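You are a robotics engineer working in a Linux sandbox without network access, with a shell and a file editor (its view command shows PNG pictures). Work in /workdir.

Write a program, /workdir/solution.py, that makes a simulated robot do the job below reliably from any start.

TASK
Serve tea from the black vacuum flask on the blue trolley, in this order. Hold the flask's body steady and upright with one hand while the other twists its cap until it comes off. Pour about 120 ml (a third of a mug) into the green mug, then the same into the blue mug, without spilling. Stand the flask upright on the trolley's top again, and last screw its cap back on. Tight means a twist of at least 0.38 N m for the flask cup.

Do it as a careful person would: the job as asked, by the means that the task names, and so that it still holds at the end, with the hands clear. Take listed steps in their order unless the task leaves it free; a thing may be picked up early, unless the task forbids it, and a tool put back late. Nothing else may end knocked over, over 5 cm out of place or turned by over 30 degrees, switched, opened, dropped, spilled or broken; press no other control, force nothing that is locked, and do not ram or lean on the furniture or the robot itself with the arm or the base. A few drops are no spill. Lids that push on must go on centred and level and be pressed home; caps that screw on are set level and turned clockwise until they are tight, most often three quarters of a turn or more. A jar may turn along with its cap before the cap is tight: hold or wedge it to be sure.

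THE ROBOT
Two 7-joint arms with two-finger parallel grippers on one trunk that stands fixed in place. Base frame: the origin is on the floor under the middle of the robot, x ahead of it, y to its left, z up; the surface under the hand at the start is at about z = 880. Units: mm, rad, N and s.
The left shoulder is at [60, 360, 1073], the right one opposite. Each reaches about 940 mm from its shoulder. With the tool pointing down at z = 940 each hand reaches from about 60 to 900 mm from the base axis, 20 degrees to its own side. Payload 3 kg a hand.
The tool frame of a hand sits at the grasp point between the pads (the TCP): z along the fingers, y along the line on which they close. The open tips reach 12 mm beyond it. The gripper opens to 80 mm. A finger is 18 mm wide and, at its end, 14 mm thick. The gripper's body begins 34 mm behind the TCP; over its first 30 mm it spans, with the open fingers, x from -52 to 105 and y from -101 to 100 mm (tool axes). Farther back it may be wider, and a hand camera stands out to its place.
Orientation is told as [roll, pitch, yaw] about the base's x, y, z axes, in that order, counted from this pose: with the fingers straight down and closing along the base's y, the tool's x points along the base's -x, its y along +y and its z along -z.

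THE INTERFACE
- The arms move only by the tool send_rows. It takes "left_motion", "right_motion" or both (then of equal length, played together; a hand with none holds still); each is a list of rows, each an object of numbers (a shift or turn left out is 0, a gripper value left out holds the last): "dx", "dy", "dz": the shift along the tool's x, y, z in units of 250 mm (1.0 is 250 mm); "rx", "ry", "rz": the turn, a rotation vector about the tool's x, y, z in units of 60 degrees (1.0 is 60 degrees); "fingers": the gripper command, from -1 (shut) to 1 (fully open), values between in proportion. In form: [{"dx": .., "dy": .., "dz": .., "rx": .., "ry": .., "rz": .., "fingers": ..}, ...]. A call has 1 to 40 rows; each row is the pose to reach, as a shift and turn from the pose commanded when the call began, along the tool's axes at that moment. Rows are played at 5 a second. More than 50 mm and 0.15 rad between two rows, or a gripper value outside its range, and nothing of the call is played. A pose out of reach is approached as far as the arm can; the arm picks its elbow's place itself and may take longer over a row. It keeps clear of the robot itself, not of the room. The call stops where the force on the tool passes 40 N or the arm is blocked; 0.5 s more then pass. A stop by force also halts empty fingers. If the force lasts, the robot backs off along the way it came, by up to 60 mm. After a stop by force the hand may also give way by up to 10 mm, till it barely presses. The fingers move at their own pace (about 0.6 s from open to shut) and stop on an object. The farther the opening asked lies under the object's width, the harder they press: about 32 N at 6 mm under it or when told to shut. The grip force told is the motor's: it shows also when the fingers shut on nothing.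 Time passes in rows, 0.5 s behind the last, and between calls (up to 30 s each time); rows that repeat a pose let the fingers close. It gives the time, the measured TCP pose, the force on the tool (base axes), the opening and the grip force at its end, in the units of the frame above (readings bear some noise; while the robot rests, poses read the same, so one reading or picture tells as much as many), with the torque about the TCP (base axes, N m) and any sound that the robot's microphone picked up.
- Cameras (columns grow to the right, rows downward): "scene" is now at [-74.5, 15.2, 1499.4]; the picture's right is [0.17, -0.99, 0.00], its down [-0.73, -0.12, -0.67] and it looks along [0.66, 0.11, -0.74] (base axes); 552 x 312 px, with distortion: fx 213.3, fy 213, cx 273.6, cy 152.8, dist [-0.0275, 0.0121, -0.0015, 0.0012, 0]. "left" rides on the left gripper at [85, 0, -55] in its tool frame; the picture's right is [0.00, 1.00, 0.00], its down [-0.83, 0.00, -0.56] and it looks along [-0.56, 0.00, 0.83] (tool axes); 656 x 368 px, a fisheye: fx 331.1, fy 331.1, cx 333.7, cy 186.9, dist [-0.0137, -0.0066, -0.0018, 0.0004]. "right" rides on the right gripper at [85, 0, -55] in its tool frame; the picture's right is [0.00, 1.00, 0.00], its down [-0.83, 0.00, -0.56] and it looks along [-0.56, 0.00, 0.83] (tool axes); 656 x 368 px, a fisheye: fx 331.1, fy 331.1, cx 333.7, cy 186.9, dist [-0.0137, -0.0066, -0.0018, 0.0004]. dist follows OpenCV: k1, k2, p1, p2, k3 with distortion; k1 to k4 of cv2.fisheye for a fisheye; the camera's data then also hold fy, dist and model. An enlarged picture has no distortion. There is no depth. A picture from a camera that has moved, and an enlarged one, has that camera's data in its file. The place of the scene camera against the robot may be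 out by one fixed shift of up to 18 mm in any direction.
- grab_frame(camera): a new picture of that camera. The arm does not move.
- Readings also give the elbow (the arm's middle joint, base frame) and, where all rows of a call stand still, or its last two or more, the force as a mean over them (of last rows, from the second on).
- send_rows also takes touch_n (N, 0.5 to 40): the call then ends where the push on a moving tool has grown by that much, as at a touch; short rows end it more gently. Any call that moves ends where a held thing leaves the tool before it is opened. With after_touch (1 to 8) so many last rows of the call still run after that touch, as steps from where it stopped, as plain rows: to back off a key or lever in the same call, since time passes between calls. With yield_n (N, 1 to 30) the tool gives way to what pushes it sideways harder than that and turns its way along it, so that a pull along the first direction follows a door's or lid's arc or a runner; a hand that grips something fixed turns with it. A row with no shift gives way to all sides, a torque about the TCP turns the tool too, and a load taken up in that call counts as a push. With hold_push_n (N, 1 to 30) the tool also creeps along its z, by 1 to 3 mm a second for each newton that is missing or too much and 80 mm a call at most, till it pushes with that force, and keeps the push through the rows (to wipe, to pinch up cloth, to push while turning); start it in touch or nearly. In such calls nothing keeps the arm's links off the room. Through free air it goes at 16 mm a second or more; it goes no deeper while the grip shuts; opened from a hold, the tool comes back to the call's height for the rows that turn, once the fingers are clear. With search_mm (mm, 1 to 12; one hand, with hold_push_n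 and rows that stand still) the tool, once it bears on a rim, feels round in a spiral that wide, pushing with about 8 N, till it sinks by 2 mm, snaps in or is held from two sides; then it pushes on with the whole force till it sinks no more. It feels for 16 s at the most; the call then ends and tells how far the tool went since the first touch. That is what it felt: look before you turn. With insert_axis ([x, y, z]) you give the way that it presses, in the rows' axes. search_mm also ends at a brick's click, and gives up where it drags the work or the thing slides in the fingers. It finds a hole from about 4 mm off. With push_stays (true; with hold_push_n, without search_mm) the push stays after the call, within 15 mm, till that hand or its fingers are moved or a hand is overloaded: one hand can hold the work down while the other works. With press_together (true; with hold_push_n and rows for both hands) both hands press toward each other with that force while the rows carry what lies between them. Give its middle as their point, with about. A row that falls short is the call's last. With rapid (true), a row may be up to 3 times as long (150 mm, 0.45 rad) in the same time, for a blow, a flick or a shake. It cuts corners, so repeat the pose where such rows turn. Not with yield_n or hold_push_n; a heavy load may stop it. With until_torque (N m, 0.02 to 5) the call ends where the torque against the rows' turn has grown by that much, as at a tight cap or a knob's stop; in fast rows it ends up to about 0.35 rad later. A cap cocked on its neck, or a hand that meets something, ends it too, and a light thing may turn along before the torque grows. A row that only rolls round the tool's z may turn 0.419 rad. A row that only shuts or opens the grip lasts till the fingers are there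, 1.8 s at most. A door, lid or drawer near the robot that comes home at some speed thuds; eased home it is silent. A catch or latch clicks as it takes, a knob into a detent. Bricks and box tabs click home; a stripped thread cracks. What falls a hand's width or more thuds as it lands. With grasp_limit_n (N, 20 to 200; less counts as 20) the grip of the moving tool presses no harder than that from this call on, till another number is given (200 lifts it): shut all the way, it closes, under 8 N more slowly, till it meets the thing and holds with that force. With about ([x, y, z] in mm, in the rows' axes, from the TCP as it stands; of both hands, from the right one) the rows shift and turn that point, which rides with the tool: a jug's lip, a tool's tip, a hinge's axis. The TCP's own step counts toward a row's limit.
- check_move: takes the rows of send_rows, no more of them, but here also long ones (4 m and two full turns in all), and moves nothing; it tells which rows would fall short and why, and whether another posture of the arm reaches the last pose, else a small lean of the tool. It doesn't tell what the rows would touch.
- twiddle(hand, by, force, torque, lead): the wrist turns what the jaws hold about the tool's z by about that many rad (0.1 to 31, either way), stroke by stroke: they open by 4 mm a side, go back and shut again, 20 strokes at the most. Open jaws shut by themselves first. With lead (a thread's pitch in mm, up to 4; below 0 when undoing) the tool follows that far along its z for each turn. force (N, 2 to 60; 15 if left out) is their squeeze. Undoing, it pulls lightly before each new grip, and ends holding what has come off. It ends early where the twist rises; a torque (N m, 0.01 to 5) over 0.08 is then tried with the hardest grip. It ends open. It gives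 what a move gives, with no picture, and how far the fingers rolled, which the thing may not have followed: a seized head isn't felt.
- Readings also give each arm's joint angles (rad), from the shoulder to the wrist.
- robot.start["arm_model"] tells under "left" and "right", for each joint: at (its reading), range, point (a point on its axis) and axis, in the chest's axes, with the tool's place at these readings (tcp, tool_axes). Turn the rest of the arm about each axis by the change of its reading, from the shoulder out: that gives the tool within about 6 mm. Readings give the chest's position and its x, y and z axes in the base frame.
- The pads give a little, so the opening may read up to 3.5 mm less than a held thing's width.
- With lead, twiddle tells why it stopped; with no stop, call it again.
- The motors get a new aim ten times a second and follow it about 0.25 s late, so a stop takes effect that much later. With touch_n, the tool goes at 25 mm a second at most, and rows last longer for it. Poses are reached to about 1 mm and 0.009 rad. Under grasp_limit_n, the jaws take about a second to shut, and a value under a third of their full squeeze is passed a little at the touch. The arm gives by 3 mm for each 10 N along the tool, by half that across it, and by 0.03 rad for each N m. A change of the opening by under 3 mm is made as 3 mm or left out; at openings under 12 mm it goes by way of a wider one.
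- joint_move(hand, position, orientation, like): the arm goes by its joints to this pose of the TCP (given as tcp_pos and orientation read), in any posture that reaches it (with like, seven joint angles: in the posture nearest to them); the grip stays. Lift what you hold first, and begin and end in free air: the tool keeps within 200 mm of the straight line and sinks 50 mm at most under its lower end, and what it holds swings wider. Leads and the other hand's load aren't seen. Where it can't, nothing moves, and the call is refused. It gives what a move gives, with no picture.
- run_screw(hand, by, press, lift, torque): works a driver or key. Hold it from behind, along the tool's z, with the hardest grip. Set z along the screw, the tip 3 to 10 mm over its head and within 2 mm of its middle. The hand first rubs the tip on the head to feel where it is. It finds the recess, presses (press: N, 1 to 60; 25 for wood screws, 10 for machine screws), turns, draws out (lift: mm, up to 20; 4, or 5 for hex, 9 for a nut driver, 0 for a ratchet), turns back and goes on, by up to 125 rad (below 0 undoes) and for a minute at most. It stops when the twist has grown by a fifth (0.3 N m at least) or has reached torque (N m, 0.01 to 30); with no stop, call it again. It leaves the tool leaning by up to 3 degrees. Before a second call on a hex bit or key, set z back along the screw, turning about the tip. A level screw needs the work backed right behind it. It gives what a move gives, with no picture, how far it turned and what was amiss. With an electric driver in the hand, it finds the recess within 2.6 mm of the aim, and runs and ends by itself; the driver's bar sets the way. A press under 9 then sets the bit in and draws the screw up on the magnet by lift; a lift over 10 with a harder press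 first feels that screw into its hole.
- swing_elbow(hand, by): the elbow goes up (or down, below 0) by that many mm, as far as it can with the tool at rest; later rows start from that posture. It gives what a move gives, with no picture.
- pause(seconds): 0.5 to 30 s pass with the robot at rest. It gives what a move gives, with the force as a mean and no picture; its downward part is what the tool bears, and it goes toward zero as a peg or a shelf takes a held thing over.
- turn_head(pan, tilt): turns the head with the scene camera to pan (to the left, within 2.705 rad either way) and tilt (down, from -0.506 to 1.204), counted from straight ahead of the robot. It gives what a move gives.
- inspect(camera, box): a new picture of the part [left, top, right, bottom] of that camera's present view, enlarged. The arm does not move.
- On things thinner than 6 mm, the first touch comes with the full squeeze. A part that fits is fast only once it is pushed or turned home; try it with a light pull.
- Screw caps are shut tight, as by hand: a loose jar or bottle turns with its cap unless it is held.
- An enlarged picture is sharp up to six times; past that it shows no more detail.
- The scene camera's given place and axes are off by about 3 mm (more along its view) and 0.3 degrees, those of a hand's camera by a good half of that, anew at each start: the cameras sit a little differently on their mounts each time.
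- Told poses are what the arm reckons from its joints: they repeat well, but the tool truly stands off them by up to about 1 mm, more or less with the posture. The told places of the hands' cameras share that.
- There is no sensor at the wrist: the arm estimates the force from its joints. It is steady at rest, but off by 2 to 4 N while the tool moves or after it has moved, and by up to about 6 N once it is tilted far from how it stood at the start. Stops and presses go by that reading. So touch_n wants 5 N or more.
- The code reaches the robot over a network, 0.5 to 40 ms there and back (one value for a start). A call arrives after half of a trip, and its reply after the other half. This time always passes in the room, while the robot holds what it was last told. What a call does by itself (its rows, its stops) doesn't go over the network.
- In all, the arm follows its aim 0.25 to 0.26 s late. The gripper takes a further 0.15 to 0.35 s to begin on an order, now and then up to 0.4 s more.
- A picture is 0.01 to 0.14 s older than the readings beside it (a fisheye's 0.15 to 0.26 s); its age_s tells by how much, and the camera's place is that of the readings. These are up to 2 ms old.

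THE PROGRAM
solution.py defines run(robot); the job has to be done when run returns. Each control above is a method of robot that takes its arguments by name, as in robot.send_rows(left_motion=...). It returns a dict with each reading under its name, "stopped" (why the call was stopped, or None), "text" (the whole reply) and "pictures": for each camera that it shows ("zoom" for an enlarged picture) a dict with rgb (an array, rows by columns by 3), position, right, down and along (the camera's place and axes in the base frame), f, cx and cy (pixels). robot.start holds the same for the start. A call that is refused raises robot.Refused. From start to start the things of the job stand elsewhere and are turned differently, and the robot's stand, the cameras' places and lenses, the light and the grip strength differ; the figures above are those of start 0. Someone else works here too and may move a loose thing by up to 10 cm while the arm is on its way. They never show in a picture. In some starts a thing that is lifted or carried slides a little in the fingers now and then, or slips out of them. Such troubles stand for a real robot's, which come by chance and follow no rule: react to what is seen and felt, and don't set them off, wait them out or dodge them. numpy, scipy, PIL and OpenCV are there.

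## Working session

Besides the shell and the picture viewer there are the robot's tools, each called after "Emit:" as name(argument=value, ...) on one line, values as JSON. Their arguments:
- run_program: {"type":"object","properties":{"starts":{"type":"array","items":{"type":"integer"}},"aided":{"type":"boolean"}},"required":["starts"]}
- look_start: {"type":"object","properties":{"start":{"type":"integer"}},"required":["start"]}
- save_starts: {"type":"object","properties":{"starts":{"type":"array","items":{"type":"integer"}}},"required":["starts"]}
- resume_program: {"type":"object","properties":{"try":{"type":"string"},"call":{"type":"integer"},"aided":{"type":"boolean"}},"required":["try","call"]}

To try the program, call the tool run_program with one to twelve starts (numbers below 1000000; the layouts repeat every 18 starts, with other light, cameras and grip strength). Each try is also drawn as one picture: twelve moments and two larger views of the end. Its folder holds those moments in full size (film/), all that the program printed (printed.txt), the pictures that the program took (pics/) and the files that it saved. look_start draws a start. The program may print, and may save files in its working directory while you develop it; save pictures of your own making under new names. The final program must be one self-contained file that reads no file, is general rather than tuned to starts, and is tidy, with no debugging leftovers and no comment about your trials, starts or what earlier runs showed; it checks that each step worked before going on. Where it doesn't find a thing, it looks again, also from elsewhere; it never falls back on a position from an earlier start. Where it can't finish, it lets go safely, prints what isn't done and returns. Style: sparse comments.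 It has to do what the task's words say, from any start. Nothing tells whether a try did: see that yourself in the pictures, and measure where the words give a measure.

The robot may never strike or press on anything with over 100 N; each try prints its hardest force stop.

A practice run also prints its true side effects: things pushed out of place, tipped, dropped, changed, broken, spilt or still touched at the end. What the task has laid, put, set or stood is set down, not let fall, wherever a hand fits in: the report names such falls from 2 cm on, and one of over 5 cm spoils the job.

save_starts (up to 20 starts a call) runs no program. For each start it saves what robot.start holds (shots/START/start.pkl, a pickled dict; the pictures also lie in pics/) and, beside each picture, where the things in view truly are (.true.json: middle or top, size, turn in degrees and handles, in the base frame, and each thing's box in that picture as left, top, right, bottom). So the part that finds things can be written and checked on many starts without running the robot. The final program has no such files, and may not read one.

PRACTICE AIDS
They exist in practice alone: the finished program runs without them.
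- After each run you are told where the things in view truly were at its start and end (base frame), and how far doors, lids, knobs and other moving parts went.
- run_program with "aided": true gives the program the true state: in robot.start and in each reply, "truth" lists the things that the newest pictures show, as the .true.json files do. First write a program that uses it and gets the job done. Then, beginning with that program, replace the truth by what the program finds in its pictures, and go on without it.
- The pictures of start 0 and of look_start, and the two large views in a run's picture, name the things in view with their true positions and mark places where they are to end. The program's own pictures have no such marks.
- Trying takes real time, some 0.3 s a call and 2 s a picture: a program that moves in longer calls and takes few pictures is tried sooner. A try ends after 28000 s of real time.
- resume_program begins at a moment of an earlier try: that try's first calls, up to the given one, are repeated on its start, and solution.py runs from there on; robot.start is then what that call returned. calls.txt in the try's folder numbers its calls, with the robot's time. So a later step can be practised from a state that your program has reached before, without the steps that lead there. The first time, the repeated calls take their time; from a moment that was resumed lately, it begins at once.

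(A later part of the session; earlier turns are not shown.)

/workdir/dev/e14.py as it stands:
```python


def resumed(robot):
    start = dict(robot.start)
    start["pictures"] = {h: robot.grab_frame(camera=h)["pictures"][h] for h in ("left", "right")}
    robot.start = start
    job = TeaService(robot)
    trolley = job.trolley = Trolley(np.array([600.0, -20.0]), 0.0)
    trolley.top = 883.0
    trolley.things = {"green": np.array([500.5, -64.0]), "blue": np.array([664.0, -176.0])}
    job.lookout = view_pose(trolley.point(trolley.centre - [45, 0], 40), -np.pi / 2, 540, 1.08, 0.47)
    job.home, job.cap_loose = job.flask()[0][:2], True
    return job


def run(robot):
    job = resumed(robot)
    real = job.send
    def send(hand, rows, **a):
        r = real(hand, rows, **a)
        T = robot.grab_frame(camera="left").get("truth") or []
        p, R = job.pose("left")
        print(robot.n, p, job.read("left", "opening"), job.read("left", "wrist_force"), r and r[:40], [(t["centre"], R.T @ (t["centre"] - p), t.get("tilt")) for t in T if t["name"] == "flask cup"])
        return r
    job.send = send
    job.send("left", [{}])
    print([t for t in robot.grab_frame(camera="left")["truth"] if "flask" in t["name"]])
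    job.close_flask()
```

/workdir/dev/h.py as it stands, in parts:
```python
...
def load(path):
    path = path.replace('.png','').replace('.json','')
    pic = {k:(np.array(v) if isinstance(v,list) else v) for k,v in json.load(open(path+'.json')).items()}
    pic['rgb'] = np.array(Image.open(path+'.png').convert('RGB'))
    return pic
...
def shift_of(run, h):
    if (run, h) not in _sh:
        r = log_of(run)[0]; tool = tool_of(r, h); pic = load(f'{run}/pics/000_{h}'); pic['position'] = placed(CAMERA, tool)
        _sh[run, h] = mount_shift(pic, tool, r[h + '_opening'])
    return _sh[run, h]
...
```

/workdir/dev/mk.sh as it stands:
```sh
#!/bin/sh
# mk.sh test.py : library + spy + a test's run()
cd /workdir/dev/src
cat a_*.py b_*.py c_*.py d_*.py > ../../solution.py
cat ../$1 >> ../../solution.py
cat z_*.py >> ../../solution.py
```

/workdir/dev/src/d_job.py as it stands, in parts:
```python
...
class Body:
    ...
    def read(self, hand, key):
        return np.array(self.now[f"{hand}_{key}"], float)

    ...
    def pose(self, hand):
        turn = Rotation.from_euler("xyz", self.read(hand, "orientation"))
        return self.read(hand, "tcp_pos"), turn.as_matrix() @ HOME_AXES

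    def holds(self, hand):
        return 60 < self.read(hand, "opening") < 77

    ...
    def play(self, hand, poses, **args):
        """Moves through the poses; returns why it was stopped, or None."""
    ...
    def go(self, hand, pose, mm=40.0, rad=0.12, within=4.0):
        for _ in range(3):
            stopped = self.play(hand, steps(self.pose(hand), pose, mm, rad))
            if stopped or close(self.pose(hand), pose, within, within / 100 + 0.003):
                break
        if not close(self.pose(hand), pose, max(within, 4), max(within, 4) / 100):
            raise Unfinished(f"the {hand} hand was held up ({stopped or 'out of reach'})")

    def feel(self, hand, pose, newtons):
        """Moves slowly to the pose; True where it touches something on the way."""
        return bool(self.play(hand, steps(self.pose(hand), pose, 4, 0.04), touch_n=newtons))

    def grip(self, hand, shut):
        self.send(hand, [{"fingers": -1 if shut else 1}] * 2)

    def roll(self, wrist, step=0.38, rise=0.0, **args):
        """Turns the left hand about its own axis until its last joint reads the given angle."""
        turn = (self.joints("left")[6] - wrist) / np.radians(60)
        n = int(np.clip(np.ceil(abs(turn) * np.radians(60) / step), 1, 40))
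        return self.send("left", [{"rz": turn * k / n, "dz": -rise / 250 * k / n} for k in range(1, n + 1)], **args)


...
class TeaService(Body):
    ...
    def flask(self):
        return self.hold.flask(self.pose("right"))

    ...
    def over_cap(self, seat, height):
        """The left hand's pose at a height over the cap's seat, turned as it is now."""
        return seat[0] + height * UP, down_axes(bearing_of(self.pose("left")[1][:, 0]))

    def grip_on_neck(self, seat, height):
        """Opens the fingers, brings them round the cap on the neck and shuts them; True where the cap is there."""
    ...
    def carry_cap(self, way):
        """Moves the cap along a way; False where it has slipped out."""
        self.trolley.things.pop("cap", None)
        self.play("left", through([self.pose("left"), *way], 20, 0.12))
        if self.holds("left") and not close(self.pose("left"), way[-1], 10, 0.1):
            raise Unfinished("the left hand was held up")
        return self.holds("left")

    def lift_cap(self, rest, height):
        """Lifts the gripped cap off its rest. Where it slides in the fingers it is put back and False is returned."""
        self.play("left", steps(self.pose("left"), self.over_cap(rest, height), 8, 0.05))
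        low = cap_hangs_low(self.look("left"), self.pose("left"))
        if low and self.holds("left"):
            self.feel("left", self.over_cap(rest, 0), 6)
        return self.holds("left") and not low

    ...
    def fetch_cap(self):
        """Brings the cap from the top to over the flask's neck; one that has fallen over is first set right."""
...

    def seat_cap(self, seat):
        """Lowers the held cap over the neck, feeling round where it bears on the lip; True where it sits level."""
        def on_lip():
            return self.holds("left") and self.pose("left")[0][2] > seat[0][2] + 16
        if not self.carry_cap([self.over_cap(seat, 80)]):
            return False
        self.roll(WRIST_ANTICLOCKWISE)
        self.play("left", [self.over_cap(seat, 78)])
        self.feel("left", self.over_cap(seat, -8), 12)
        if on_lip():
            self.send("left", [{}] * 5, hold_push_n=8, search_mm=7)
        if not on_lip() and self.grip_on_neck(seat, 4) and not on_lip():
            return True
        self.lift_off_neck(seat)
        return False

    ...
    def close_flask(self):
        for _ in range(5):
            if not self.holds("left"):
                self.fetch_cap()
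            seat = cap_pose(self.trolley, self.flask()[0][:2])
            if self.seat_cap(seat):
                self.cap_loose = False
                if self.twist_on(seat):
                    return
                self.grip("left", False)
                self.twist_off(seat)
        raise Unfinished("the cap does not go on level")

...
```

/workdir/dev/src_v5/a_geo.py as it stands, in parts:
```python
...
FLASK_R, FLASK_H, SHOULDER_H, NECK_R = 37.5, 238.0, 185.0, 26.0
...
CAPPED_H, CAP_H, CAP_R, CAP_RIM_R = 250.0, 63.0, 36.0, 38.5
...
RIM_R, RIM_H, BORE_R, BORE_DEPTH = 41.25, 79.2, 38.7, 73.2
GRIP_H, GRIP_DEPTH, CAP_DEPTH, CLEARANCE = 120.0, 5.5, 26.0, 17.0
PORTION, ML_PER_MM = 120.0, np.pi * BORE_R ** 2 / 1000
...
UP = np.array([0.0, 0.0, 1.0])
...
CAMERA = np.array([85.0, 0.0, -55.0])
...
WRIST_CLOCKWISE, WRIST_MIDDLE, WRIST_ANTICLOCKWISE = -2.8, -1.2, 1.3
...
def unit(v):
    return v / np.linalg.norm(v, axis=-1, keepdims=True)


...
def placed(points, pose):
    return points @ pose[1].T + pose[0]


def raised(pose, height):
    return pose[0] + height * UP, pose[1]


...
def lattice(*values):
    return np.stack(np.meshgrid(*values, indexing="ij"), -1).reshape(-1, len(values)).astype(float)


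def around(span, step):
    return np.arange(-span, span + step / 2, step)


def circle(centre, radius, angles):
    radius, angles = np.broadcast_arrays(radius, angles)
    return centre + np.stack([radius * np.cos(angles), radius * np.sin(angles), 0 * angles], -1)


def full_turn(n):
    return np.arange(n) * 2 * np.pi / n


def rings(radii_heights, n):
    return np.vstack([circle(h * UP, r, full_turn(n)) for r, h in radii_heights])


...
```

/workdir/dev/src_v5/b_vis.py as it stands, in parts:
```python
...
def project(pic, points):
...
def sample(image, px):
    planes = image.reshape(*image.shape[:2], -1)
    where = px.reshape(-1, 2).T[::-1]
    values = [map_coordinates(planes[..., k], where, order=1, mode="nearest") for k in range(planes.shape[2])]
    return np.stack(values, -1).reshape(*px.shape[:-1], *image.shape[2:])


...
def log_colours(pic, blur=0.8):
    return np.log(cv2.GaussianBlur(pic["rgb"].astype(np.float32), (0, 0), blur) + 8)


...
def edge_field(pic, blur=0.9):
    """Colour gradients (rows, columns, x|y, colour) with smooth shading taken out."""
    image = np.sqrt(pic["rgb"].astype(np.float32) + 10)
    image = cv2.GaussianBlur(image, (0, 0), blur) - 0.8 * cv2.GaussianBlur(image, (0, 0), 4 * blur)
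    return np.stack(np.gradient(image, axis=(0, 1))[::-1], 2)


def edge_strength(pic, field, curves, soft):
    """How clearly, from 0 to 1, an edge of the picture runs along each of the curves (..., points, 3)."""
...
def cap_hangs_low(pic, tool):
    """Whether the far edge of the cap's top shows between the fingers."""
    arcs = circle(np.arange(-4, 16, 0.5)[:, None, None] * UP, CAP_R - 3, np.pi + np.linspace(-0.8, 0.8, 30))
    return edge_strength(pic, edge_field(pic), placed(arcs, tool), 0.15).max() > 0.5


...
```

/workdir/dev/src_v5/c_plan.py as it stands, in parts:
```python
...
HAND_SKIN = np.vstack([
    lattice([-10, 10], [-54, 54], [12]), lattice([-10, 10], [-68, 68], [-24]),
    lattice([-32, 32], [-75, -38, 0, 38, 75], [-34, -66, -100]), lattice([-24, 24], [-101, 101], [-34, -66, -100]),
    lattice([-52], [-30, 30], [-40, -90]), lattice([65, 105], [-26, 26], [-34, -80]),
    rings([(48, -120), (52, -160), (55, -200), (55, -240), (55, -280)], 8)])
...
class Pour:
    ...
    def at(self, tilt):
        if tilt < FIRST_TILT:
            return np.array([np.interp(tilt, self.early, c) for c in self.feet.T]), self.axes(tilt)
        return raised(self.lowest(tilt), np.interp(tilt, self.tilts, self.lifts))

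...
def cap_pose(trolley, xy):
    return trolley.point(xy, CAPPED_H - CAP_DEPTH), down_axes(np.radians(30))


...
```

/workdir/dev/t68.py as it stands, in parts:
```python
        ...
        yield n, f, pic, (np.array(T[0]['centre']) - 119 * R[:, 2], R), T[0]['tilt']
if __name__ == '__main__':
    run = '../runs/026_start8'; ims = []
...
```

```bash
cd /workdir/dev && cat > t77.py <<'EOF'
from h import *
from multiprocessing import Pool
def tool_from(pic):
    x = -0.8275 * pic['down'] - 0.5615 * pic['along']; x = unit(x); y = unit(pic['right'] - (pic['right'] @ x) * x); R = np.c_[x, y, np.cross(x, y)]
    return pic['position'] - R @ CAMERA, R
def score(pic, tool):
    middles = lattice(around(8, 1), around(2, 1), np.arange(-10, 16, 0.5))
    arcs = circle(middles[:, None], CAP_R - 3, np.pi + np.linspace(-1, 1, 30))
    s = edge_strength(pic, edge_field(pic), placed(arcs, tool), 0.15)
    return s.max(), middles[s.argmax()]
def one(f):
    pic = {k: (np.array(v) if isinstance(v, list) else v) for k, v in json.load(open(f)).items()}
    tool = tool_from(pic)
    if not (tool[1][2, 2] < -0.99 and 1170 < tool[0][2] < 1195): return None
    pic = load(f); return (f, *score(pic, tool), cap_hangs_low(pic, tool))
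if __name__ == '__main__':
    fs = [f for f in sorted(glob.glob('/workdir/runs/0[23]*/pics/*_left.json')) if not f.endswith('000_left.json')]
    rows = [r for r in Pool(8).map(one, fs, 20) if r]
    print(len(rows))
    for f, s, m, old in sorted(rows, key=lambda r: -r[1])[:60]: print(f[14:], round(s, 2), m, old)
    print(np.histogram([r[1] for r in rows], np.arange(0, 1.01, .1))[0])
    pickle.dump(rows, open('/tmp/lowrows.pkl', 'wb'))
EOF
time python3 t77.py
```

```text
163
032_start114/pics/468_left.json 0.9 [-3.  1. 13.] True
032_start114/pics/466_left.json 0.89 [-2.  1. 13.] True
032_start114/pics/483_left.json 0.89 [-8.  1. 15.] True
032_start114/pics/449_left.json 0.89 [-8.   1.  13.5] True
032_start114/pics/451_left.json 0.86 [-8.   1.  13.5] True
022_start20/pics/401_left.json 0.8 [ 8.  -1.  10.5] True
022_start20/pics/418_left.json 0.79 [ 8.  -1.  15.5] True
022_start20/pics/426_left.json 0.79 [ 8.  -1.  14.5] True
022_start20/pics/409_left.json 0.67 [8.  1.  0.5] True
032_start114/pics/455_left.json 0.63 [-8.  2. 15.] True
032_start114/pics/453_left.json 0.63 [-8.  0. 15.] True
032_start114/pics/398_left.json 0.63 [ 7.  2. -4.] False
032_start114/pics/397_left.json 0.63 [ 7.  2. -4.] False
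032_start114/pics/394_left.json 0.63 [ 7.  2. -4.] False
032_start114/pics/400_left.json 0.62 [ 3.   2.  -2.5] False
032_start114/pics/432_left.json 0.62 [ 4.  1. -3.] False
032_start114/pics/434_left.json 0.62 [ 4.  1. -3.] False
031_start114/pics/421_left.json 0.58 [-8.  1.  9.] False
032_start114/pics/415_left.json 0.51 [ 3.   1.  -3.5] False
032_start114/pics/417_left.json 0.51 [ 2.  1. -3.] False
032_start114/pics/481_left.json 0.48 [-6.   0.  15.5] False
027_start12/pics/108_left.json 0.48 [-7. -2.  3.] False
032_start114/pics/479_left.json 0.48 [-6.   0.  15.5] False
032_start114/pics/464_left.json 0.47 [ 2.   1.  11.5] False
032_start114/pics/462_left.json 0.47 [ 1.  1. 12.] False
030_start111/pics/063_left.json 0.47 [ 8.  -1.  15.5] False
027_start12/pics/097_left.json 0.46 [ 7.  -2.  -3.5] False
030_start102/pics/060_left.json 0.43 [ 5.  -2.  -2.5] False
032_start114/pics/470_left.json 0.42 [-2.  0. 14.] False
031_start114/pics/411_left.json 0.42 [ 4.  1. -3.] False
028_start15/pics/059_left.json 0.42 [6.  2.  9.5] False
029_start1/pics/118_left.json 0.42 [ 6. -2. 15.] False
032_start114/pics/404_left.json 0.42 [ 7.  2. -4.] False
031_start114/pics/401_left.json 0.42 [-4.   1.   0.5] False
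031_start112/pics/059_left.json 0.42 [-6.   0.   2.5] False
032_start114/pics/472_left.json 0.42 [-1.  2. 12.] False
032_start114/pics/402_left.json 0.42 [ 2.  2. -2.] False
027_start12/pics/060_left.json 0.41 [-6. -1.  7.] False
028_start1/pics/113_left.json 0.41 [ 6.  -1.  14.5] False
022_start20/pics/390_left.json 0.4 [-6.  -2.  11.5] False
029_start9/pics/137_left.json 0.4 [ 8.  -2.  15.5] False
028_start0/pics/094_left.json 0.39 [ 4. -2. -2.] False
024_start24/pics/063_left.json 0.39 [-7.  0.  3.] False
028_start12/pics/059_left.json 0.39 [2.  0.  4.5] False
032_start114/pics/438_left.json 0.38 [ 6.  1. -4.] False
028_start15/pics/145_left.json 0.38 [ 4.  -1.  15.5] False
032_start114/pics/436_left.json 0.38 [-1.  0. -1.] False
032_start114/pics/430_left.json 0.37 [ 6.  1. -4.] False
027_start12/pics/119_left.json 0.37 [-7.  2.  3.] False
032_start114/pics/428_left.json 0.37 [ 5.   2.  -3.5] False
032_start114/pics/440_left.json 0.37 [ 0.   1.  -1.5] False
031_start115/pics/106_left.json 0.37 [-8.   2.   3.5] False
030_start108/pics/091_left.json 0.37 [-8.  -1.   3.5] False
026_start24/pics/063_left.json 0.36 [ 8.  0. -4.] False
022_start20/pics/379_left.json 0.36 [-8. -2. 10.] False
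032_start114/pics/419_left.json 0.35 [ 7.   1.  -3.5] False
023_start4/pics/060_left.json 0.35 [ 5.   0.  -2.5] False
022_start29/pics/059_left.json 0.35 [ 3.   1.  -1.5] False
032_start114/pics/411_left.json 0.35 [ 7.   1.  -3.5] False
025_start36/pics/092_left.json 0.35 [ 5.  -1.  -1.5] False
[ 0 28 48 47 20  3  9  3  5  0]
real	0m6.311s
user	0m10.615s
sys	0m1.535s
```

```bash
cd /workdir/dev && sed -n '/> seat_cap/,$p' ../runs/027_start12/dev.txt | cut -c1-170 | head -60; cat ../runs/027_start12/printed.txt; grep -n -E "HELD|AT " ../runs/027_start12/dev.txt | cut -c1-170 | head -12; echo; sed -n '/> seat_cap/,$p' ../runs/026_start24/dev.txt | cut -c1-170 | head -24
```

```text
#71 t=117.3 > seat_cap
      #75 send_rows t=127.6 STOP stopped in row 10 (left hand): the force on the tool changed by as much as was asked; the commanded pose now lies on the
      #76 TEXT the left tool went since the first touch: [-4.8, -1.1, -1.0]
#76 t=144.8 > lift_off_neck
#76 t=144.8 > lift_cap
   #79 t=147.1 cap_hangs_low = False
   #79 t=147.1 lift_cap = True
   #80 t=149.1 seat_cap = False
#80 t=149.1 > seat_cap
      #84 send_rows t=155.1 STOP stopped in row 10 (left hand): the force on the tool changed by as much as was asked; the commanded pose now lies on the
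      #85 TEXT the left tool went since the first touch: [-2.4, -5.2, -1.0]
#85 t=172.2 > lift_off_neck
#85 t=172.2 > lift_cap
   #88 t=174.6 cap_hangs_low = False
   #88 t=174.6 lift_cap = True
   #89 t=176.6 seat_cap = False
#89 t=176.6 > seat_cap
      #93 send_rows t=182.8 STOP stopped in row 10 (left hand): the force on the tool changed by as much as was asked; the commanded pose now lies on the
      #94 TEXT the left tool went since the first touch: [0.1, 2.1, -3.3]
#94 t=200.0 > lift_off_neck
#94 t=200.0 > lift_cap
   #97 t=202.3 cap_hangs_low = False
   #97 t=202.3 lift_cap = True
   #98 t=204.3 seat_cap = False
#98 t=204.3 > seat_cap
      #102 send_rows t=210.6 STOP stopped in row 11 (left hand): the force on the tool changed by as much as was asked; the commanded pose now lies on the
      #103 send_rows t=224.6 STOP stopped in row 5 (left hand): it sank and bears again, or is held from two sides; the commanded pose is now the measured
      #103 TEXT the left tool went since the first touch: [-4.6, -2.2, -45.4]
#103 t=224.6 > grip_on_neck
      #106 t=228.8 HELD flask cup [1.75 0.2  7.3 ] tilt 0 at [ 502. -170. 1106.] open 70.6 force 39.3
   #106 t=228.8 grip_on_neck = True
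   #106 t=228.8 seat_cap = True
#106 t=228.8 > twist_on
#109 t=243.9 > grip_on_neck
      #111 t=246.4 HELD flask cup [ 0.11 -0.47  6.5 ] tilt 0 at [ 503. -170. 1103.] open 71.8 force 38.9
   #111 t=246.4 grip_on_neck = True
      #112 send_rows t=252.3 STOP stopped in row 21 (left hand): the torque grew by the amount asked; the commanded pose is now the measured one
   #115 t=255.1 twist_on = True
#115 t=255.1 > clear_left
#118 t=259.0 > clear_right
   #123 t=265.7 flask_ahead = [ 503.32 -167.14  884.26]
mode 0 lying
Cap: turned 342 degrees, up to 0.65 N m
1:      #0 t=0.0 AT vacuum flask None -> [ 501. -172. 1002.] yaw -107.0 tilt 0; L [475.1, 98.2, 1358.7] R [585.2, -364.2, 1254.5]
2:      #0 t=0.0 AT enamel mug0 None -> [552.  89. 923.] yaw 79.0 tilt 0; L [475.1, 98.2, 1358.7] R [585.2, -364.2, 1254.5]
3:      #0 t=0.0 AT enamel mug1 None -> [876.  93. 923.] yaw -148.0 tilt 0; L [475.1, 98.2, 1358.7] R [585.2, -364.2, 1254.5]
4:      #0 t=0.0 AT flask cup None -> [ 501. -172. 1102.] yaw -107.0 tilt 0; L [475.1, 98.2, 1358.7] R [585.2, -364.2, 1254.5]
22:      #31 t=32.0 HELD vacuum flask [ 3.4  -0.22  4.4 ] tilt 0 at [ 501. -172. 1002.] open 72.5 force 39.4
32:      #37 t=43.4 HELD flask cup [ 1.12 -0.    7.09] tilt 0 at [ 501. -172. 1102.] open 71.8 force 39.4
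35:      #45 t=56.9 HELD flask cup [1.03 0.31 8.5 ] tilt 0 at [ 501. -172. 1104.] open 71.5 force 39.3
54:      #70 t=105.2 HELD flask cup [-2.22 -0.03  7.89] tilt 0 at [682.  28. 914.] open 71.5 force 39.3
89:      #106 t=228.8 HELD flask cup [1.75 0.2  7.3 ] tilt 0 at [ 502. -170. 1106.] open 70.6 force 39.3
94:      #111 t=246.4 HELD flask cup [ 0.11 -0.47  6.5 ] tilt 0 at [ 503. -170. 1103.] open 71.8 force 38.9

#362 t=266.3 > seat_cap
      #366 send_rows t=272.4 STOP stopped in row 10 (left hand): the force on the tool changed by as much as was asked; the commanded pose now lies on the
      #367 send_rows t=283.7 STOP stopped in row 5 (left hand): it sank and bears again, or is held from two sides; the commanded pose is now the measured
      #367 TEXT the left tool went since the first touch: [1.6, 2.3, -19.7]
#367 t=283.7 > lift_off_neck
#367 t=283.7 > lift_cap
   #370 t=286.7 cap_hangs_low = False
   #370 t=286.7 lift_cap = True
   #371 t=288.6 seat_cap = False
#371 t=288.6 > seat_cap
      #375 send_rows t=294.4 STOP stopped in row 9 (left hand): the force on the tool changed by as much as was asked; the commanded pose now lies on the 
      #376 send_rows t=302.8 STOP stopped in row 5 (left hand): it sank and bears again, or is held from two sides; the commanded pose is now the measured
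      #376 TEXT the left tool went since the first touch: [-1.2, 1.0, -49.0]
#376 t=302.8 > grip_on_neck
      #379 t=306.9 HELD flask cup [ 0.81 -0.27  6.2 ] tilt 0 at [ 413. -174. 1106.] open 72.0 force 27.4
   #379 t=306.9 grip_on_neck = True
   #379 t=306.9 seat_cap = True
#379 t=306.9 > twist_on
#382 t=320.1 > grip_on_neck
      #384 t=322.7 HELD flask cup [-0.14 -0.97  5.79] tilt 0 at [ 413. -174. 1103.] open 72.5 force 28.5
   #384 t=322.7 grip_on_neck = True
      #385 send_rows t=325.0 STOP stopped in row 5 (left hand): the torque grew by the amount asked; the commanded pose is now the measured one
#397 t=337.0 > grip_on_neck
      #399 t=339.6 HELD flask cup [ 0.71 -0.86  6.6 ] tilt 0 at [ 413. -174. 1102.] open 71.4 force 27.8
```

```bash
cd /workdir/dev && cat > t78.py <<'EOF'
from t77 import *
rows = pickle.load(open('/tmp/lowrows.pkl', 'rb'))
out = []
for f, *_ in rows:
    pic = load(f); tool = tool_from(pic)
    grey = log_colours(pic, 1.5).mean(-1)
    # along the near wall of a cap that sits as it was gripped
    pts = lattice([CAP_R], around(10, 4), np.arange(-20, 21, 4.0)).reshape(6, 11, 3)
    prof = np.median(sample(grey, project(pic, placed(pts, tool))), 0)
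    out.append((prof[:2].mean() - prof[-3:].mean(), f, prof - prof[-3:].mean()))
out.sort(key=lambda r: -r[0])
for d, f, p in out[:64]: print(f[14:].replace('/pics', ''), round(d, 2), p)
print(np.histogram([r[0] for r in out], np.arange(-0.5, 1.51, .1))[0])
EOF
python3 t78.py
```

```text
028_start12/116_left.json 1.14 [ 1.13  1.15  1.17  1.09  0.06  0.06  0.09  0.04  0.01  0.01 -0.02]
029_start5/141_left.json 1.12 [ 1.12  1.12  1.08  0.57 -0.02 -0.03 -0.    0.01  0.   -0.   -0.  ]
029_start11/117_left.json 1.11 [ 1.14  1.09  1.11  0.64  0.03  0.03  0.03  0.03  0.02  0.   -0.02]
028_start7/185_left.json 1.1 [ 1.08  1.13  1.08  0.44  0.    0.02  0.03  0.04  0.03 -0.   -0.03]
029_start4/139_left.json 1.09 [ 1.1   1.08  1.06  0.2  -0.04 -0.05 -0.02 -0.01  0.    0.01 -0.01]
028_start11/108_left.json 1.08 [ 1.11  1.05  1.06  0.59  0.08  0.05  0.04  0.04  0.03  0.   -0.03]
029_start18/171_left.json 1.06 [ 1.05  1.07  1.12  0.67 -0.09 -0.07 -0.02  0.    0.    0.   -0.01]
028_start15/145_left.json 1.06 [ 1.02  1.09  1.17  0.04  0.01  0.01  0.02  0.01  0.   -0.01  0.  ]
028_start13/116_left.json 1.04 [ 1.05  1.02  0.28 -0.13 -0.12 -0.07 -0.03 -0.01  0.    0.01 -0.01]
029_start10/141_left.json 1.03 [ 1.02  1.04  1.03  0.45 -0.07 -0.06 -0.02  0.    0.02  0.01 -0.03]
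032_start114/462_left.json 1.01 [ 1.1   0.92  0.76  0.55  0.34  0.19 -0.02 -0.01  0.05 -0.   -0.05]
032_start114/464_left.json 1.01 [ 1.1   0.92  0.76  0.54  0.31  0.17 -0.02 -0.02  0.05  0.02 -0.07]
029_start1/118_left.json 1.0 [ 1.05  0.96  0.63  0.41 -0.08 -0.11 -0.06 -0.03 -0.   -0.    0.01]
029_start26/139_left.json 0.96 [ 0.96  0.97  1.09  0.58 -0.12 -0.14 -0.07 -0.02 -0.   -0.    0.  ]
032_start114/470_left.json 0.95 [ 1.04  0.86  0.69  0.52  0.29  0.17  0.02  0.    0.04 -0.02 -0.02]
032_start114/472_left.json 0.93 [ 1.02  0.84  0.67  0.49  0.28  0.15  0.02 -0.01  0.02 -0.01 -0.01]
032_start114/481_left.json 0.93 [ 1.01  0.85  0.68  0.47  0.26  0.17  0.02  0.    0.04 -0.01 -0.02]
032_start114/479_left.json 0.93 [ 1.01  0.85  0.68  0.49  0.27  0.17  0.02 -0.01  0.04 -0.02 -0.02]
028_start1/113_left.json 0.88 [ 1.02  0.74  0.76  0.22 -0.1  -0.1  -0.06 -0.03 -0.01  0.    0.01]
031_start114/421_left.json 0.83 [ 0.95  0.72  0.43  0.32  0.15  0.04  0.08  0.08 -0.01  0.01 -0.  ]
032_start114/453_left.json 0.79 [ 0.88  0.7   0.53  0.36  0.19  0.1   0.05 -0.03  0.04  0.01 -0.05]
029_start9/137_left.json 0.79 [ 0.61  0.96  1.01  0.15 -0.15 -0.11 -0.04 -0.01  0.01  0.01 -0.02]
032_start114/455_left.json 0.78 [ 0.88  0.69  0.53  0.36  0.19  0.1   0.04 -0.05  0.03  0.01 -0.04]
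032_start114/404_left.json 0.62 [ 0.73  0.51  0.28 -0.03  0.08  0.09  0.01  0.01 -0.01  0.    0.01]
032_start114/402_left.json 0.6 [ 0.72  0.49  0.24 -0.07  0.    0.06  0.   -0.01 -0.02  0.01  0.01]
031_start114/401_left.json 0.6 [ 0.7   0.5   0.3   0.    0.06  0.05  0.02  0.02 -0.    0.01 -0.  ]
032_start114/440_left.json 0.57 [ 0.68  0.45  0.27 -0.02  0.04  0.04 -0.03 -0.02 -0.03 -0.01  0.03]
032_start114/438_left.json 0.56 [ 0.67  0.45  0.27 -0.08  0.01  0.04 -0.01 -0.01 -0.01 -0.    0.01]
032_start114/428_left.json 0.56 [ 0.67  0.44  0.24 -0.04  0.02  0.01 -0.02 -0.   -0.01 -0.    0.01]
032_start114/430_left.json 0.55 [ 0.67  0.44  0.25 -0.04  0.02  0.02 -0.01 -0.01 -0.01  0.    0.01]
031_start114/411_left.json 0.55 [ 0.65  0.44  0.27 -0.05  0.03  0.01 -0.01 -0.01 -0.02  0.01  0.01]
032_start114/436_left.json 0.53 [ 0.64  0.43  0.21 -0.07 -0.02 -0.04 -0.02 -0.02 -0.   -0.01  0.01]
032_start114/419_left.json 0.49 [ 0.61  0.38  0.27  0.07  0.04  0.08  0.05  0.04  0.01 -0.   -0.01]
032_start114/421_left.json 0.48 [ 0.6   0.37  0.25  0.05  0.05  0.1   0.05  0.05  0.    0.01 -0.01]
032_start114/411_left.json 0.47 [ 0.58  0.35  0.24  0.03  0.04  0.08  0.06  0.03 -0.   -0.    0.  ]
032_start114/413_left.json 0.46 [ 0.57  0.36  0.24  0.05  0.04  0.09  0.06  0.03 -0.   -0.    0.  ]
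032_start114/447_left.json 0.46 [ 0.59  0.34  0.22  0.04  0.05  0.07  0.04  0.02  0.01  0.01 -0.01]
032_start114/445_left.json 0.46 [ 0.59  0.33  0.21  0.04  0.04  0.06  0.04  0.03  0.01 -0.   -0.  ]
032_start114/397_left.json 0.38 [ 0.41  0.34  0.32  0.38  0.33  0.14  0.05  0.01 -0.01 -0.    0.01]
032_start114/394_left.json 0.37 [ 0.4   0.33  0.32  0.37  0.32  0.12  0.04  0.02 -0.01  0.    0.01]
032_start114/398_left.json 0.36 [ 0.4   0.32  0.31  0.36  0.31  0.12  0.02 -0.   -0.   -0.    0.01]
032_start114/400_left.json 0.36 [ 0.4   0.32  0.32  0.36  0.32  0.13  0.03  0.02 -0.01 -0.    0.01]
028_start12/122_left.json 0.31 [ 0.43  0.19 -0.01 -0.04 -0.04 -0.04 -0.04 -0.03 -0.02  0.01  0.01]
032_start114/466_left.json 0.27 [ 0.3   0.24  0.18  0.12  0.12  0.14  0.2   0.27  0.17 -0.05 -0.12]
032_start114/432_left.json 0.26 [ 0.28  0.23  0.25  0.38  0.42  0.19  0.03 -0.   -0.01 -0.    0.02]
032_start114/415_left.json 0.26 [ 0.25  0.26  0.26  0.35  0.43  0.3   0.06  0.   -0.01 -0.01  0.02]
032_start114/417_left.json 0.25 [ 0.25  0.25  0.26  0.34  0.44  0.31  0.07  0.02 -0.01 -0.01  0.02]
029_start1/124_left.json 0.25 [ 0.46  0.03  0.01  0.    0.02  0.03  0.03  0.01  0.    0.   -0.01]
032_start114/468_left.json 0.24 [ 0.27  0.2   0.14  0.09  0.09  0.1   0.16  0.24  0.17 -0.02 -0.15]
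032_start114/434_left.json 0.24 [ 0.26  0.22  0.23  0.36  0.42  0.2   0.02  0.01 -0.01 -0.    0.02]
029_start18/177_left.json 0.23 [ 0.42  0.05  0.05  0.02  0.02 -0.   -0.01 -0.01 -0.   -0.    0.  ]
032_start114/483_left.json 0.22 [ 0.25  0.18  0.13  0.09  0.08  0.09  0.17  0.22  0.19 -0.03 -0.16]
032_start114/451_left.json 0.19 [ 0.22  0.16  0.1   0.07  0.07  0.1   0.15  0.2   0.19 -0.02 -0.17]
032_start114/449_left.json 0.18 [ 0.2   0.15  0.09  0.07  0.06  0.09  0.13  0.19  0.19 -0.02 -0.17]
029_start26/145_left.json 0.17 [ 0.31  0.03  0.03  0.02  0.03  0.    0.01  0.   -0.    0.   -0.  ]
029_start5/147_left.json 0.16 [ 0.27  0.05  0.03 -0.02 -0.02  0.   -0.   -0.01  0.02  0.   -0.03]
028_start1/119_left.json 0.16 [ 0.3   0.01 -0.01  0.    0.02  0.02  0.01  0.01  0.    0.   -0.  ]
029_start4/145_left.json 0.11 [ 0.22  0.01  0.03  0.02  0.02  0.    0.01 -0.    0.01 -0.01  0.  ]
028_start11/114_left.json 0.11 [ 0.25 -0.03 -0.04 -0.04 -0.04 -0.04 -0.02 -0.03 -0.02  0.    0.02]
029_start11/123_left.json 0.11 [ 0.22 -0.01 -0.03 -0.04 -0.02 -0.02 -0.01 -0.02 -0.   -0.    0.01]
024_start14/061_left.json 0.09 [ 0.17  0.01  0.04  0.17  0.22  0.19  0.17  0.13  0.07  0.   -0.07]
022_start19/060_left.json 0.09 [ 0.11  0.06  0.08  0.06  0.05  0.05  0.02  0.01  0.   -0.01  0.  ]
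022_start23/060_left.json 0.07 [ 0.07  0.08  0.07  0.07  0.09  0.1   0.07  0.04  0.01 -0.01 -0.  ]
027_start13/060_left.json 0.07 [ 0.09  0.04  0.05  0.06  0.04  0.03  0.01 -0.01 -0.01  0.    0.  ]
[ 0  0  0  8 55 40  8  9  5  6  6  3  3  2  5  9  4  0  0  0]
```

```bash
cd /workdir/dev && cp -r src src_v5_copy 2>/dev/null; diff -r src src_v5 && echo same; rm -r src_v5_copy; grep -n -E "seat, (80|78)|\"flask\"|CAP_SKIN|305|280" src/*.py | grep -v z_spy
```

```text
same
src/a_geo.py:25:POSTS = {"flask": [(64, FLASK_H + 7)], "cap": [(48, 2 * CAP_R)],
src/c_plan.py:9:    rings([(48, -120), (52, -160), (55, -200), (55, -240), (55, -280)], 8)])
src/c_plan.py:14:CAP_SKIN = np.vstack([HAND_SKIN, rings([(CAP_R, 40)], 12)])
src/c_plan.py:109:        other.things = {"flask": xy, **{colour: self.things[colour] for colour in COLOURS}}
src/c_plan.py:199:    return low_way(trolley.with_flask(flask), lambda tool: placed(CAP_SKIN, tool), start, grip, 70)
src/c_plan.py:289:    return trolley.point(pose[0][:2] + [-60, 35], 305), pose[1]
src/d_job.py:440:        self.go("left", raised(seat, 80))
src/d_job.py:474:            if self.lift_cap(seat, 80):
src/d_job.py:478:                self.go("left", self.over_cap(seat, 80), mm=15)
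src/d_job.py:488:        self.go("left", raised(seat, 80))
src/d_job.py:512:        if p[2] < self.trolley.top + 280:
src/d_job.py:592:        if not self.carry_cap([self.over_cap(seat, 80)]):
src/d_job.py:595:        self.play("left", [self.over_cap(seat, 78)])
src/d_job.py:729:            self.go("left", (np.r_[self.pose("left")[0][:2], self.trolley.top + 305], self.pose("left")[1]), mm=15)
```

```bash
cd /workdir/dev && python3 - <<'EOF'
def sub(f, *pairs):
    s = open(f).read()
    for a, b, *n in pairs:
        assert s.count(a) == (n[0] if n else 1), (f, a, s.count(a))
        s = s.replace(a, b)
    open(f, 'w').write(s)
sub('src/a_geo.py',
    ('"flask": [(64, FLASK_H + 7)]', '"flask": [(64, FLASK_H)]'),
    ('GRIP_H, GRIP_DEPTH, CAP_DEPTH, CLEARANCE = 120.0, 5.5, 26.0, 17.0',
     'GRIP_H, GRIP_DEPTH, CAP_DEPTH, CLEARANCE, OVER_NECK = 120.0, 5.5, 26.0, 17.0, 85.0'))
sub('src/c_plan.py',
    ('CAP_SKIN = np.vstack([HAND_SKIN, rings([(CAP_R, 40)], 12)])',
     'CAP_SKIN = np.vstack([HAND_SKIN, rings([(CAP_R, 54)], 12)])  # With room for a cap that slides in the fingers.'))
sub('src/d_job.py',
    ('raised(seat, 80)', 'raised(seat, OVER_NECK)', 2),
    ('self.lift_cap(seat, 80)', 'self.lift_cap(seat, OVER_NECK)'),
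    ('self.go("left", self.over_cap(seat, 80), mm=15)', 'self.go("left", self.over_cap(seat, OVER_NECK), mm=15)'),
    ('''    def seat_cap(self, seat):
        """Lowers the held cap over the neck, feeling round where it bears on the lip; True where it sits level."""
        def on_lip():
            return self.holds("left") and self.pose("left")[0][2] > seat[0][2] + 16
        if not self.carry_cap([self.over_cap(seat, 80)]):
            return False
        self.roll(WRIST_ANTICLOCKWISE)
        self.play("left", [self.over_cap(seat, 78)])
        self.feel("left", self.over_cap(seat, -8), 12)
        if on_lip():
            self.send("left", [{}] * 5, hold_push_n=8, search_mm=7)
        if not on_lip() and self.grip_on_neck(seat, 4) and not on_lip():
            return True
''', '''    def seat_cap(self, seat, aside):
        """Lowers the held cap over the neck, feeling round where it bears on the lip; True where it sits level."""
        def held_over(height):
            return self.holds("left") and self.pose("left")[0][2] > seat[0][2] + height
        aim, lip = (seat[0] + aside, seat[1]), FLASK_H - CAPPED_H + CAP_H - 8
        if not self.carry_cap([self.over_cap(aim, OVER_NECK)]):
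            return False
        self.roll(WRIST_ANTICLOCKWISE)
        self.play("left", [self.over_cap(aim, OVER_NECK - 2)])
        self.feel("left", self.over_cap(aim, -8), 12)
        if held_over(lip):
            self.send("left", [{}] * 5, hold_push_n=8, search_mm=7)
        # A cap that has slid in the fingers keeps the hand high; only a fresh grip tells how deep it sits.
        if not held_over(lip) and self.grip_on_neck(seat, 4) and not held_over(16):
            return True
'''),
    ('''        for _ in range(5):
            if not self.holds("left"):
                self.fetch_cap()
            seat = cap_pose(self.trolley, self.flask()[0][:2])
            if self.seat_cap(seat):
''', '''        for aside in [np.zeros(3), *circle(0, 4, full_turn(3))] * 2:
            if not self.holds("left"):
                self.fetch_cap()
            seat = cap_pose(self.trolley, self.flask()[0][:2])
            if self.seat_cap(seat, aside):
'''))
EOF
./build.sh && python3 -c "
exec(open('/workdir/solution.py').read()); print([np.zeros(3), *circle(0, 4, full_turn(3))] * 2, FLASK_H - CAPPED_H + CAP_H - 8)" && sed -i 's/print(robot.n, p,/if 0: print(robot.n, p,/' e14.py && ./mk.sh e14.py
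```

```text
1592 solution.py
[array([0., 0., 0.]), array([4., 0., 0.]), array([-2.        ,  3.46410162,  0.        ]), array([-2.        , -3.46410162,  0.        ]), array([0., 0., 0.]), array([4., 0., 0.]), array([-2.        ,  3.46410162,  0.        ]), array([-2.        , -3.46410162,  0.        ])] 43.0
```

Emit:
resume_program(try="031_start114", call=360, aided=true)

```text
start 114: the program ran to its end; ended at 295 s after 43 calls; force stops 0; side effects: hoist flask is still touched; hoist flask/cap is still touched; picture: runs/033_start114/film.png
truly, at the start (base frame, mm): vacuum flask middle [451.0, -213.0, 1002.0], turned -78.0 degrees; enamel mug middle [503.0, -80.0, 923.0], turned -81.0 degrees; enamel mug middle [655.0, -189.0, 923.0], turned -123.0 degrees; hoist trolley top top [600.0, -20.0, 883.0], turned 90.0 degrees; flask cup middle [451.0, -213.0, 1102.0], turned -78.0 degrees
truly, at the end (base frame, mm): vacuum flask middle [412.0, -173.0, 1002.0], turned -91.0 degrees; enamel mug middle [498.0, -79.0, 923.0], turned -81.0 degrees; enamel mug middle [655.0, -189.0, 923.0], turned -123.0 degrees; hoist trolley top top [600.0, -20.0, 883.0], turned 90.0 degrees; flask cup middle [413.0, -172.0, 1102.0], turned 22.0 degrees
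[{'name': 'vacuum flask', 'centre': [411.0, -174.0, 1002.0], 'size': [75.0, 75.0, 238.0], 'yaw': -90.0, 'tilt': 0, 'foot_top_z': [883.0, 1121.0]}, {'name': 'flask cup', 'centre': [413.0, -169.0, 1159.0], 'size': [73.0, 71.0, 63.0], 'yaw': -103.0, 'tilt': 1, 'foot_top_z': [1126.0, 1191.0]}]
Cap: turned 346 degrees, up to 0.68 N m
```

```bash
cd /workdir && cut -c1-200 runs/033_start114/dev.txt; python3 - <<'EOF'
import pickle
L = pickle.load(open('runs/033_start114/log.pkl', 'rb'))
last=None
for r in L:
    m=[t['centre'] for t in r.get('truth') or [] if t['name']=='enamel mug']
    if m and m!=last: print(r['n'], r['t'], r['call'], m); last=m
EOF
```

```text
      #0 t=249.9 HELD vacuum flask [0.48 0.31 5.  ] tilt 0 at [ 411. -174. 1002.] open 71.0 force 30.2
      #0 t=249.9 AT enamel mug0 None -> [498. -79. 923.] yaw -81.0 tilt 0; L [410.7, -173.2, 1184.7] R [411.3, -179.0, 1002.5]
      #0 t=249.9 AT enamel mug1 None -> [ 655. -189.  923.] yaw -123.0 tilt 0; L [410.7, -173.2, 1184.7] R [411.3, -179.0, 1002.5]
      #0 t=249.9 HELD flask cup [ 4.71  1.07 25.69] tilt 1 at [ 413. -169. 1159.] open 70.6 force 26.7
#5 t=250.7 > seat_cap
      #8 t=253.3 HELD flask cup [ 2.57 -0.46 30.4 ] tilt 3 at [ 410. -175. 1161.] open 70.2 force 25.6
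      #12 send_rows t=258.0 STOP stopped in row 17 (left hand): the force on the tool changed by as much as was asked; the commanded pose now lies on the
#13 t=258.0 > grip_on_neck
      #18 t=262.7 HELD flask cup [ 1.97 -0.4   5.  ] tilt 0 at [ 411. -175. 1106.] open 70.6 force 29.9
   #19 t=262.7 grip_on_neck = True
   #19 t=262.7 seat_cap = True
#19 t=262.7 > twist_on
#25 t=281.3 > grip_on_neck
      #28 t=283.9 HELD flask cup [2.19 0.14 5.11] tilt 0 at [ 411. -174. 1103.] open 71.0 force 29.9
   #29 t=283.9 grip_on_neck = True
      #30 send_rows t=289.1 STOP stopped in row 20 (left hand): the torque grew by the amount asked; the commanded pose is now the measured one
   #43 t=294.9 twist_on = True
0 249.9 start [[498.0, -79.0, 923.0], [655.0, -189.0, 923.0]]
```

```bash
cd /workdir/dev && sed -n '1,/^    return job/p' e14.py > e15.py && cat >> e15.py <<'EOF'


def run(robot):
    job = resumed(robot)
    job.trolley.things["cap"] = np.array([693.0, -79.0])
    for action in (job.close_flask, job.clear_left, job.clear_right):
        action()
EOF
./mk.sh e15.py
```

```text
(no output)
```

Emit:
resume_program(try="031_start114", call=348, aided=true)

```text
start 114: the program ran to its end; ended at 308 s after 43 calls; force stops 0; side effects: none; picture: runs/034_start114/film.png
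truly, at the start (base frame, mm): vacuum flask middle [451.0, -213.0, 1002.0], turned -78.0 degrees; enamel mug middle [503.0, -80.0, 923.0], turned -81.0 degrees; enamel mug middle [655.0, -189.0, 923.0], turned -123.0 degrees; hoist trolley top top [600.0, -20.0, 883.0], turned 90.0 degrees; flask cup middle [451.0, -213.0, 1102.0], turned -78.0 degrees
truly, at the end (base frame, mm): vacuum flask middle [411.0, -174.0, 1002.0], turned -91.0 degrees; enamel mug middle [503.0, -80.0, 923.0], turned -81.0 degrees; enamel mug middle [655.0, -189.0, 923.0], turned -123.0 degrees; hoist trolley top top [600.0, -20.0, 883.0], turned 90.0 degrees; flask cup middle [411.0, -174.0, 1102.0], turned 28.0 degrees
Cap: turned 348 degrees, up to 0.61 N m
```

```bash
cd /workdir && cut -c1-200 runs/034_start114/dev.txt; cd dev && cat > e16.py <<'EOF'


def run(robot):
    """Imitates slides: before each long carry the cap is gripped anew, too high and off centre."""
    mode = int(round(sum(robot.start["left_tcp_pos"]) * 10)) % 4
    slide, off = [(19, 4), (27, -4), (24, 7), (12, -8)][mode]
    print('slide', slide, 'off', off)
    job = TeaService(robot)
    real, fired = job.carry_cap, []
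    def regrip(at):
        job.grip("left", False)
        job.go("left", (at[0] + slide * UP + off * at[1][:, 0], at[1]), mm=8, within=1.0)
        job.grip("left", True)
    def carry_cap(way):
        outward = way[-1][0][2] < job.trolley.top + 100
        if outward and "out" not in fired:
            fired.append("out")
            up = job.pose("left"); seat = cap_pose(job.trolley, job.flask()[0][:2])
            job.feel("left", job.over_cap(seat, 0), 8)
            regrip(job.over_cap(seat, 6))
            p, R = job.pose("left")
            job.go("left", (np.r_[p[:2], up[0][2]], R), mm=8)
        elif not outward and len(way) > 2 and "back" not in fired:
            fired.append("back")
            regrip(job.pose("left"))
        return real(way)
    job.carry_cap = carry_cap
    for action in (job.open_flask, job.close_flask, job.clear_left, job.clear_right):
        try:
            action()
        except Unfinished as why:
            print(action.__name__, 'Unfinished', why)
EOF
./mk.sh e16.py
```

```text
      #0 t=228.5 HELD vacuum flask [0.48 0.11 5.  ] tilt 0 at [ 411. -174. 1002.] open 71.0 force 30.2
      #0 t=228.5 AT enamel mug0 None -> [503. -80. 923.] yaw -81.0 tilt 0; L [542.5, 147.2, 1343.2] R [411.1, -179.0, 1002.5]
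      #0 t=228.5 AT enamel mug1 None -> [ 655. -189.  923.] yaw -123.0 tilt 0; L [542.5, 147.2, 1343.2] R [411.1, -179.0, 1002.5]
      #0 t=228.5 AT flask cup None -> [692. -34. 914.] yaw -94.0 tilt 0; L [542.5, 147.2, 1343.2] R [411.1, -179.0, 1002.5]
   #2 t=228.5 mount_shift = [ 0.9 -1.   0.6]
#2 t=228.5 > fetch_cap
#2 t=228.5 > find_cap
   #5 t=230.6 mugs_in = {green: [500.73 -61.77 962.2 ]}
   #6 t=230.6 cap_in = None
      guess [693. -79. 919.] [] scores [0.27 0.28 0.29 0.29 0.27 0.28]
   #7 t=230.6 cap_in = ([692.6 -33.6 914.5], [0. 0. 1.])
      guess [690.  -35.  914.5] [0.8] scores [0.71 0.54 0.29 0.51 0.42 0.49]
   #7 t=230.6 find_cap = True
#7 t=230.6 > azimuth_for_cap
   #7 t=230.6 azimuth_for_cap = 1.31
#7 t=230.6 > pick_cap
#7 t=230.6 > azimuth_for_cap
   #7 t=230.6 azimuth_for_cap = 1.31
   #12 t=238.5 cap_in = ([692.  -33.6 914.5], [0. 0. 1.])
      guess [692.6 -33.6 919. ] [] scores [0.67 0.49 0.43 0.44 0.45 0.47]
      #15 t=246.0 HELD flask cup [-0.3  -0.24  4.5 ] tilt 0 at [692. -34. 915.] open 72.2 force 29.8
   #15 t=246.0 pick_cap = ([692.  -33.6 920. ], ..)
      #16 t=254.3 HELD flask cup [ 2.52  0.38 39.59] tilt 0 at [ 413. -170. 1153.] open 66.3 force 29.6
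#16 t=254.3 > seat_cap
      #20 send_rows t=261.3 STOP stopped in row 14 (left hand): the force on the tool changed by as much as was asked; the commanded pose now lies on the
#20 t=261.3 > grip_on_neck
      #23 t=266.8 HELD flask cup [ 1.39 -0.14  4.9 ] tilt 0 at [ 411. -174. 1106.] open 71.8 force 30.3
   #23 t=266.8 grip_on_neck = True
   #23 t=266.8 seat_cap = True
#23 t=266.8 > twist_on
#26 t=282.8 > grip_on_neck
      #28 t=284.9 HELD flask cup [0.91 0.38 5.71] tilt 0 at [ 411. -174. 1103.] open 72.2 force 29.8
   #28 t=284.9 grip_on_neck = True
      #29 send_rows t=289.5 STOP stopped in row 20 (left hand): the torque grew by the amount asked; the commanded pose is now the measured one
   #34 t=294.1 twist_on = True
#34 t=294.1 > clear_left
#38 t=300.4 > clear_right
   #42 t=305.4 mount_shift = [-0.7  0.3  2.3]
   #43 t=307.6 flask_ahead = [ 411.86 -173.46  882.59]
```

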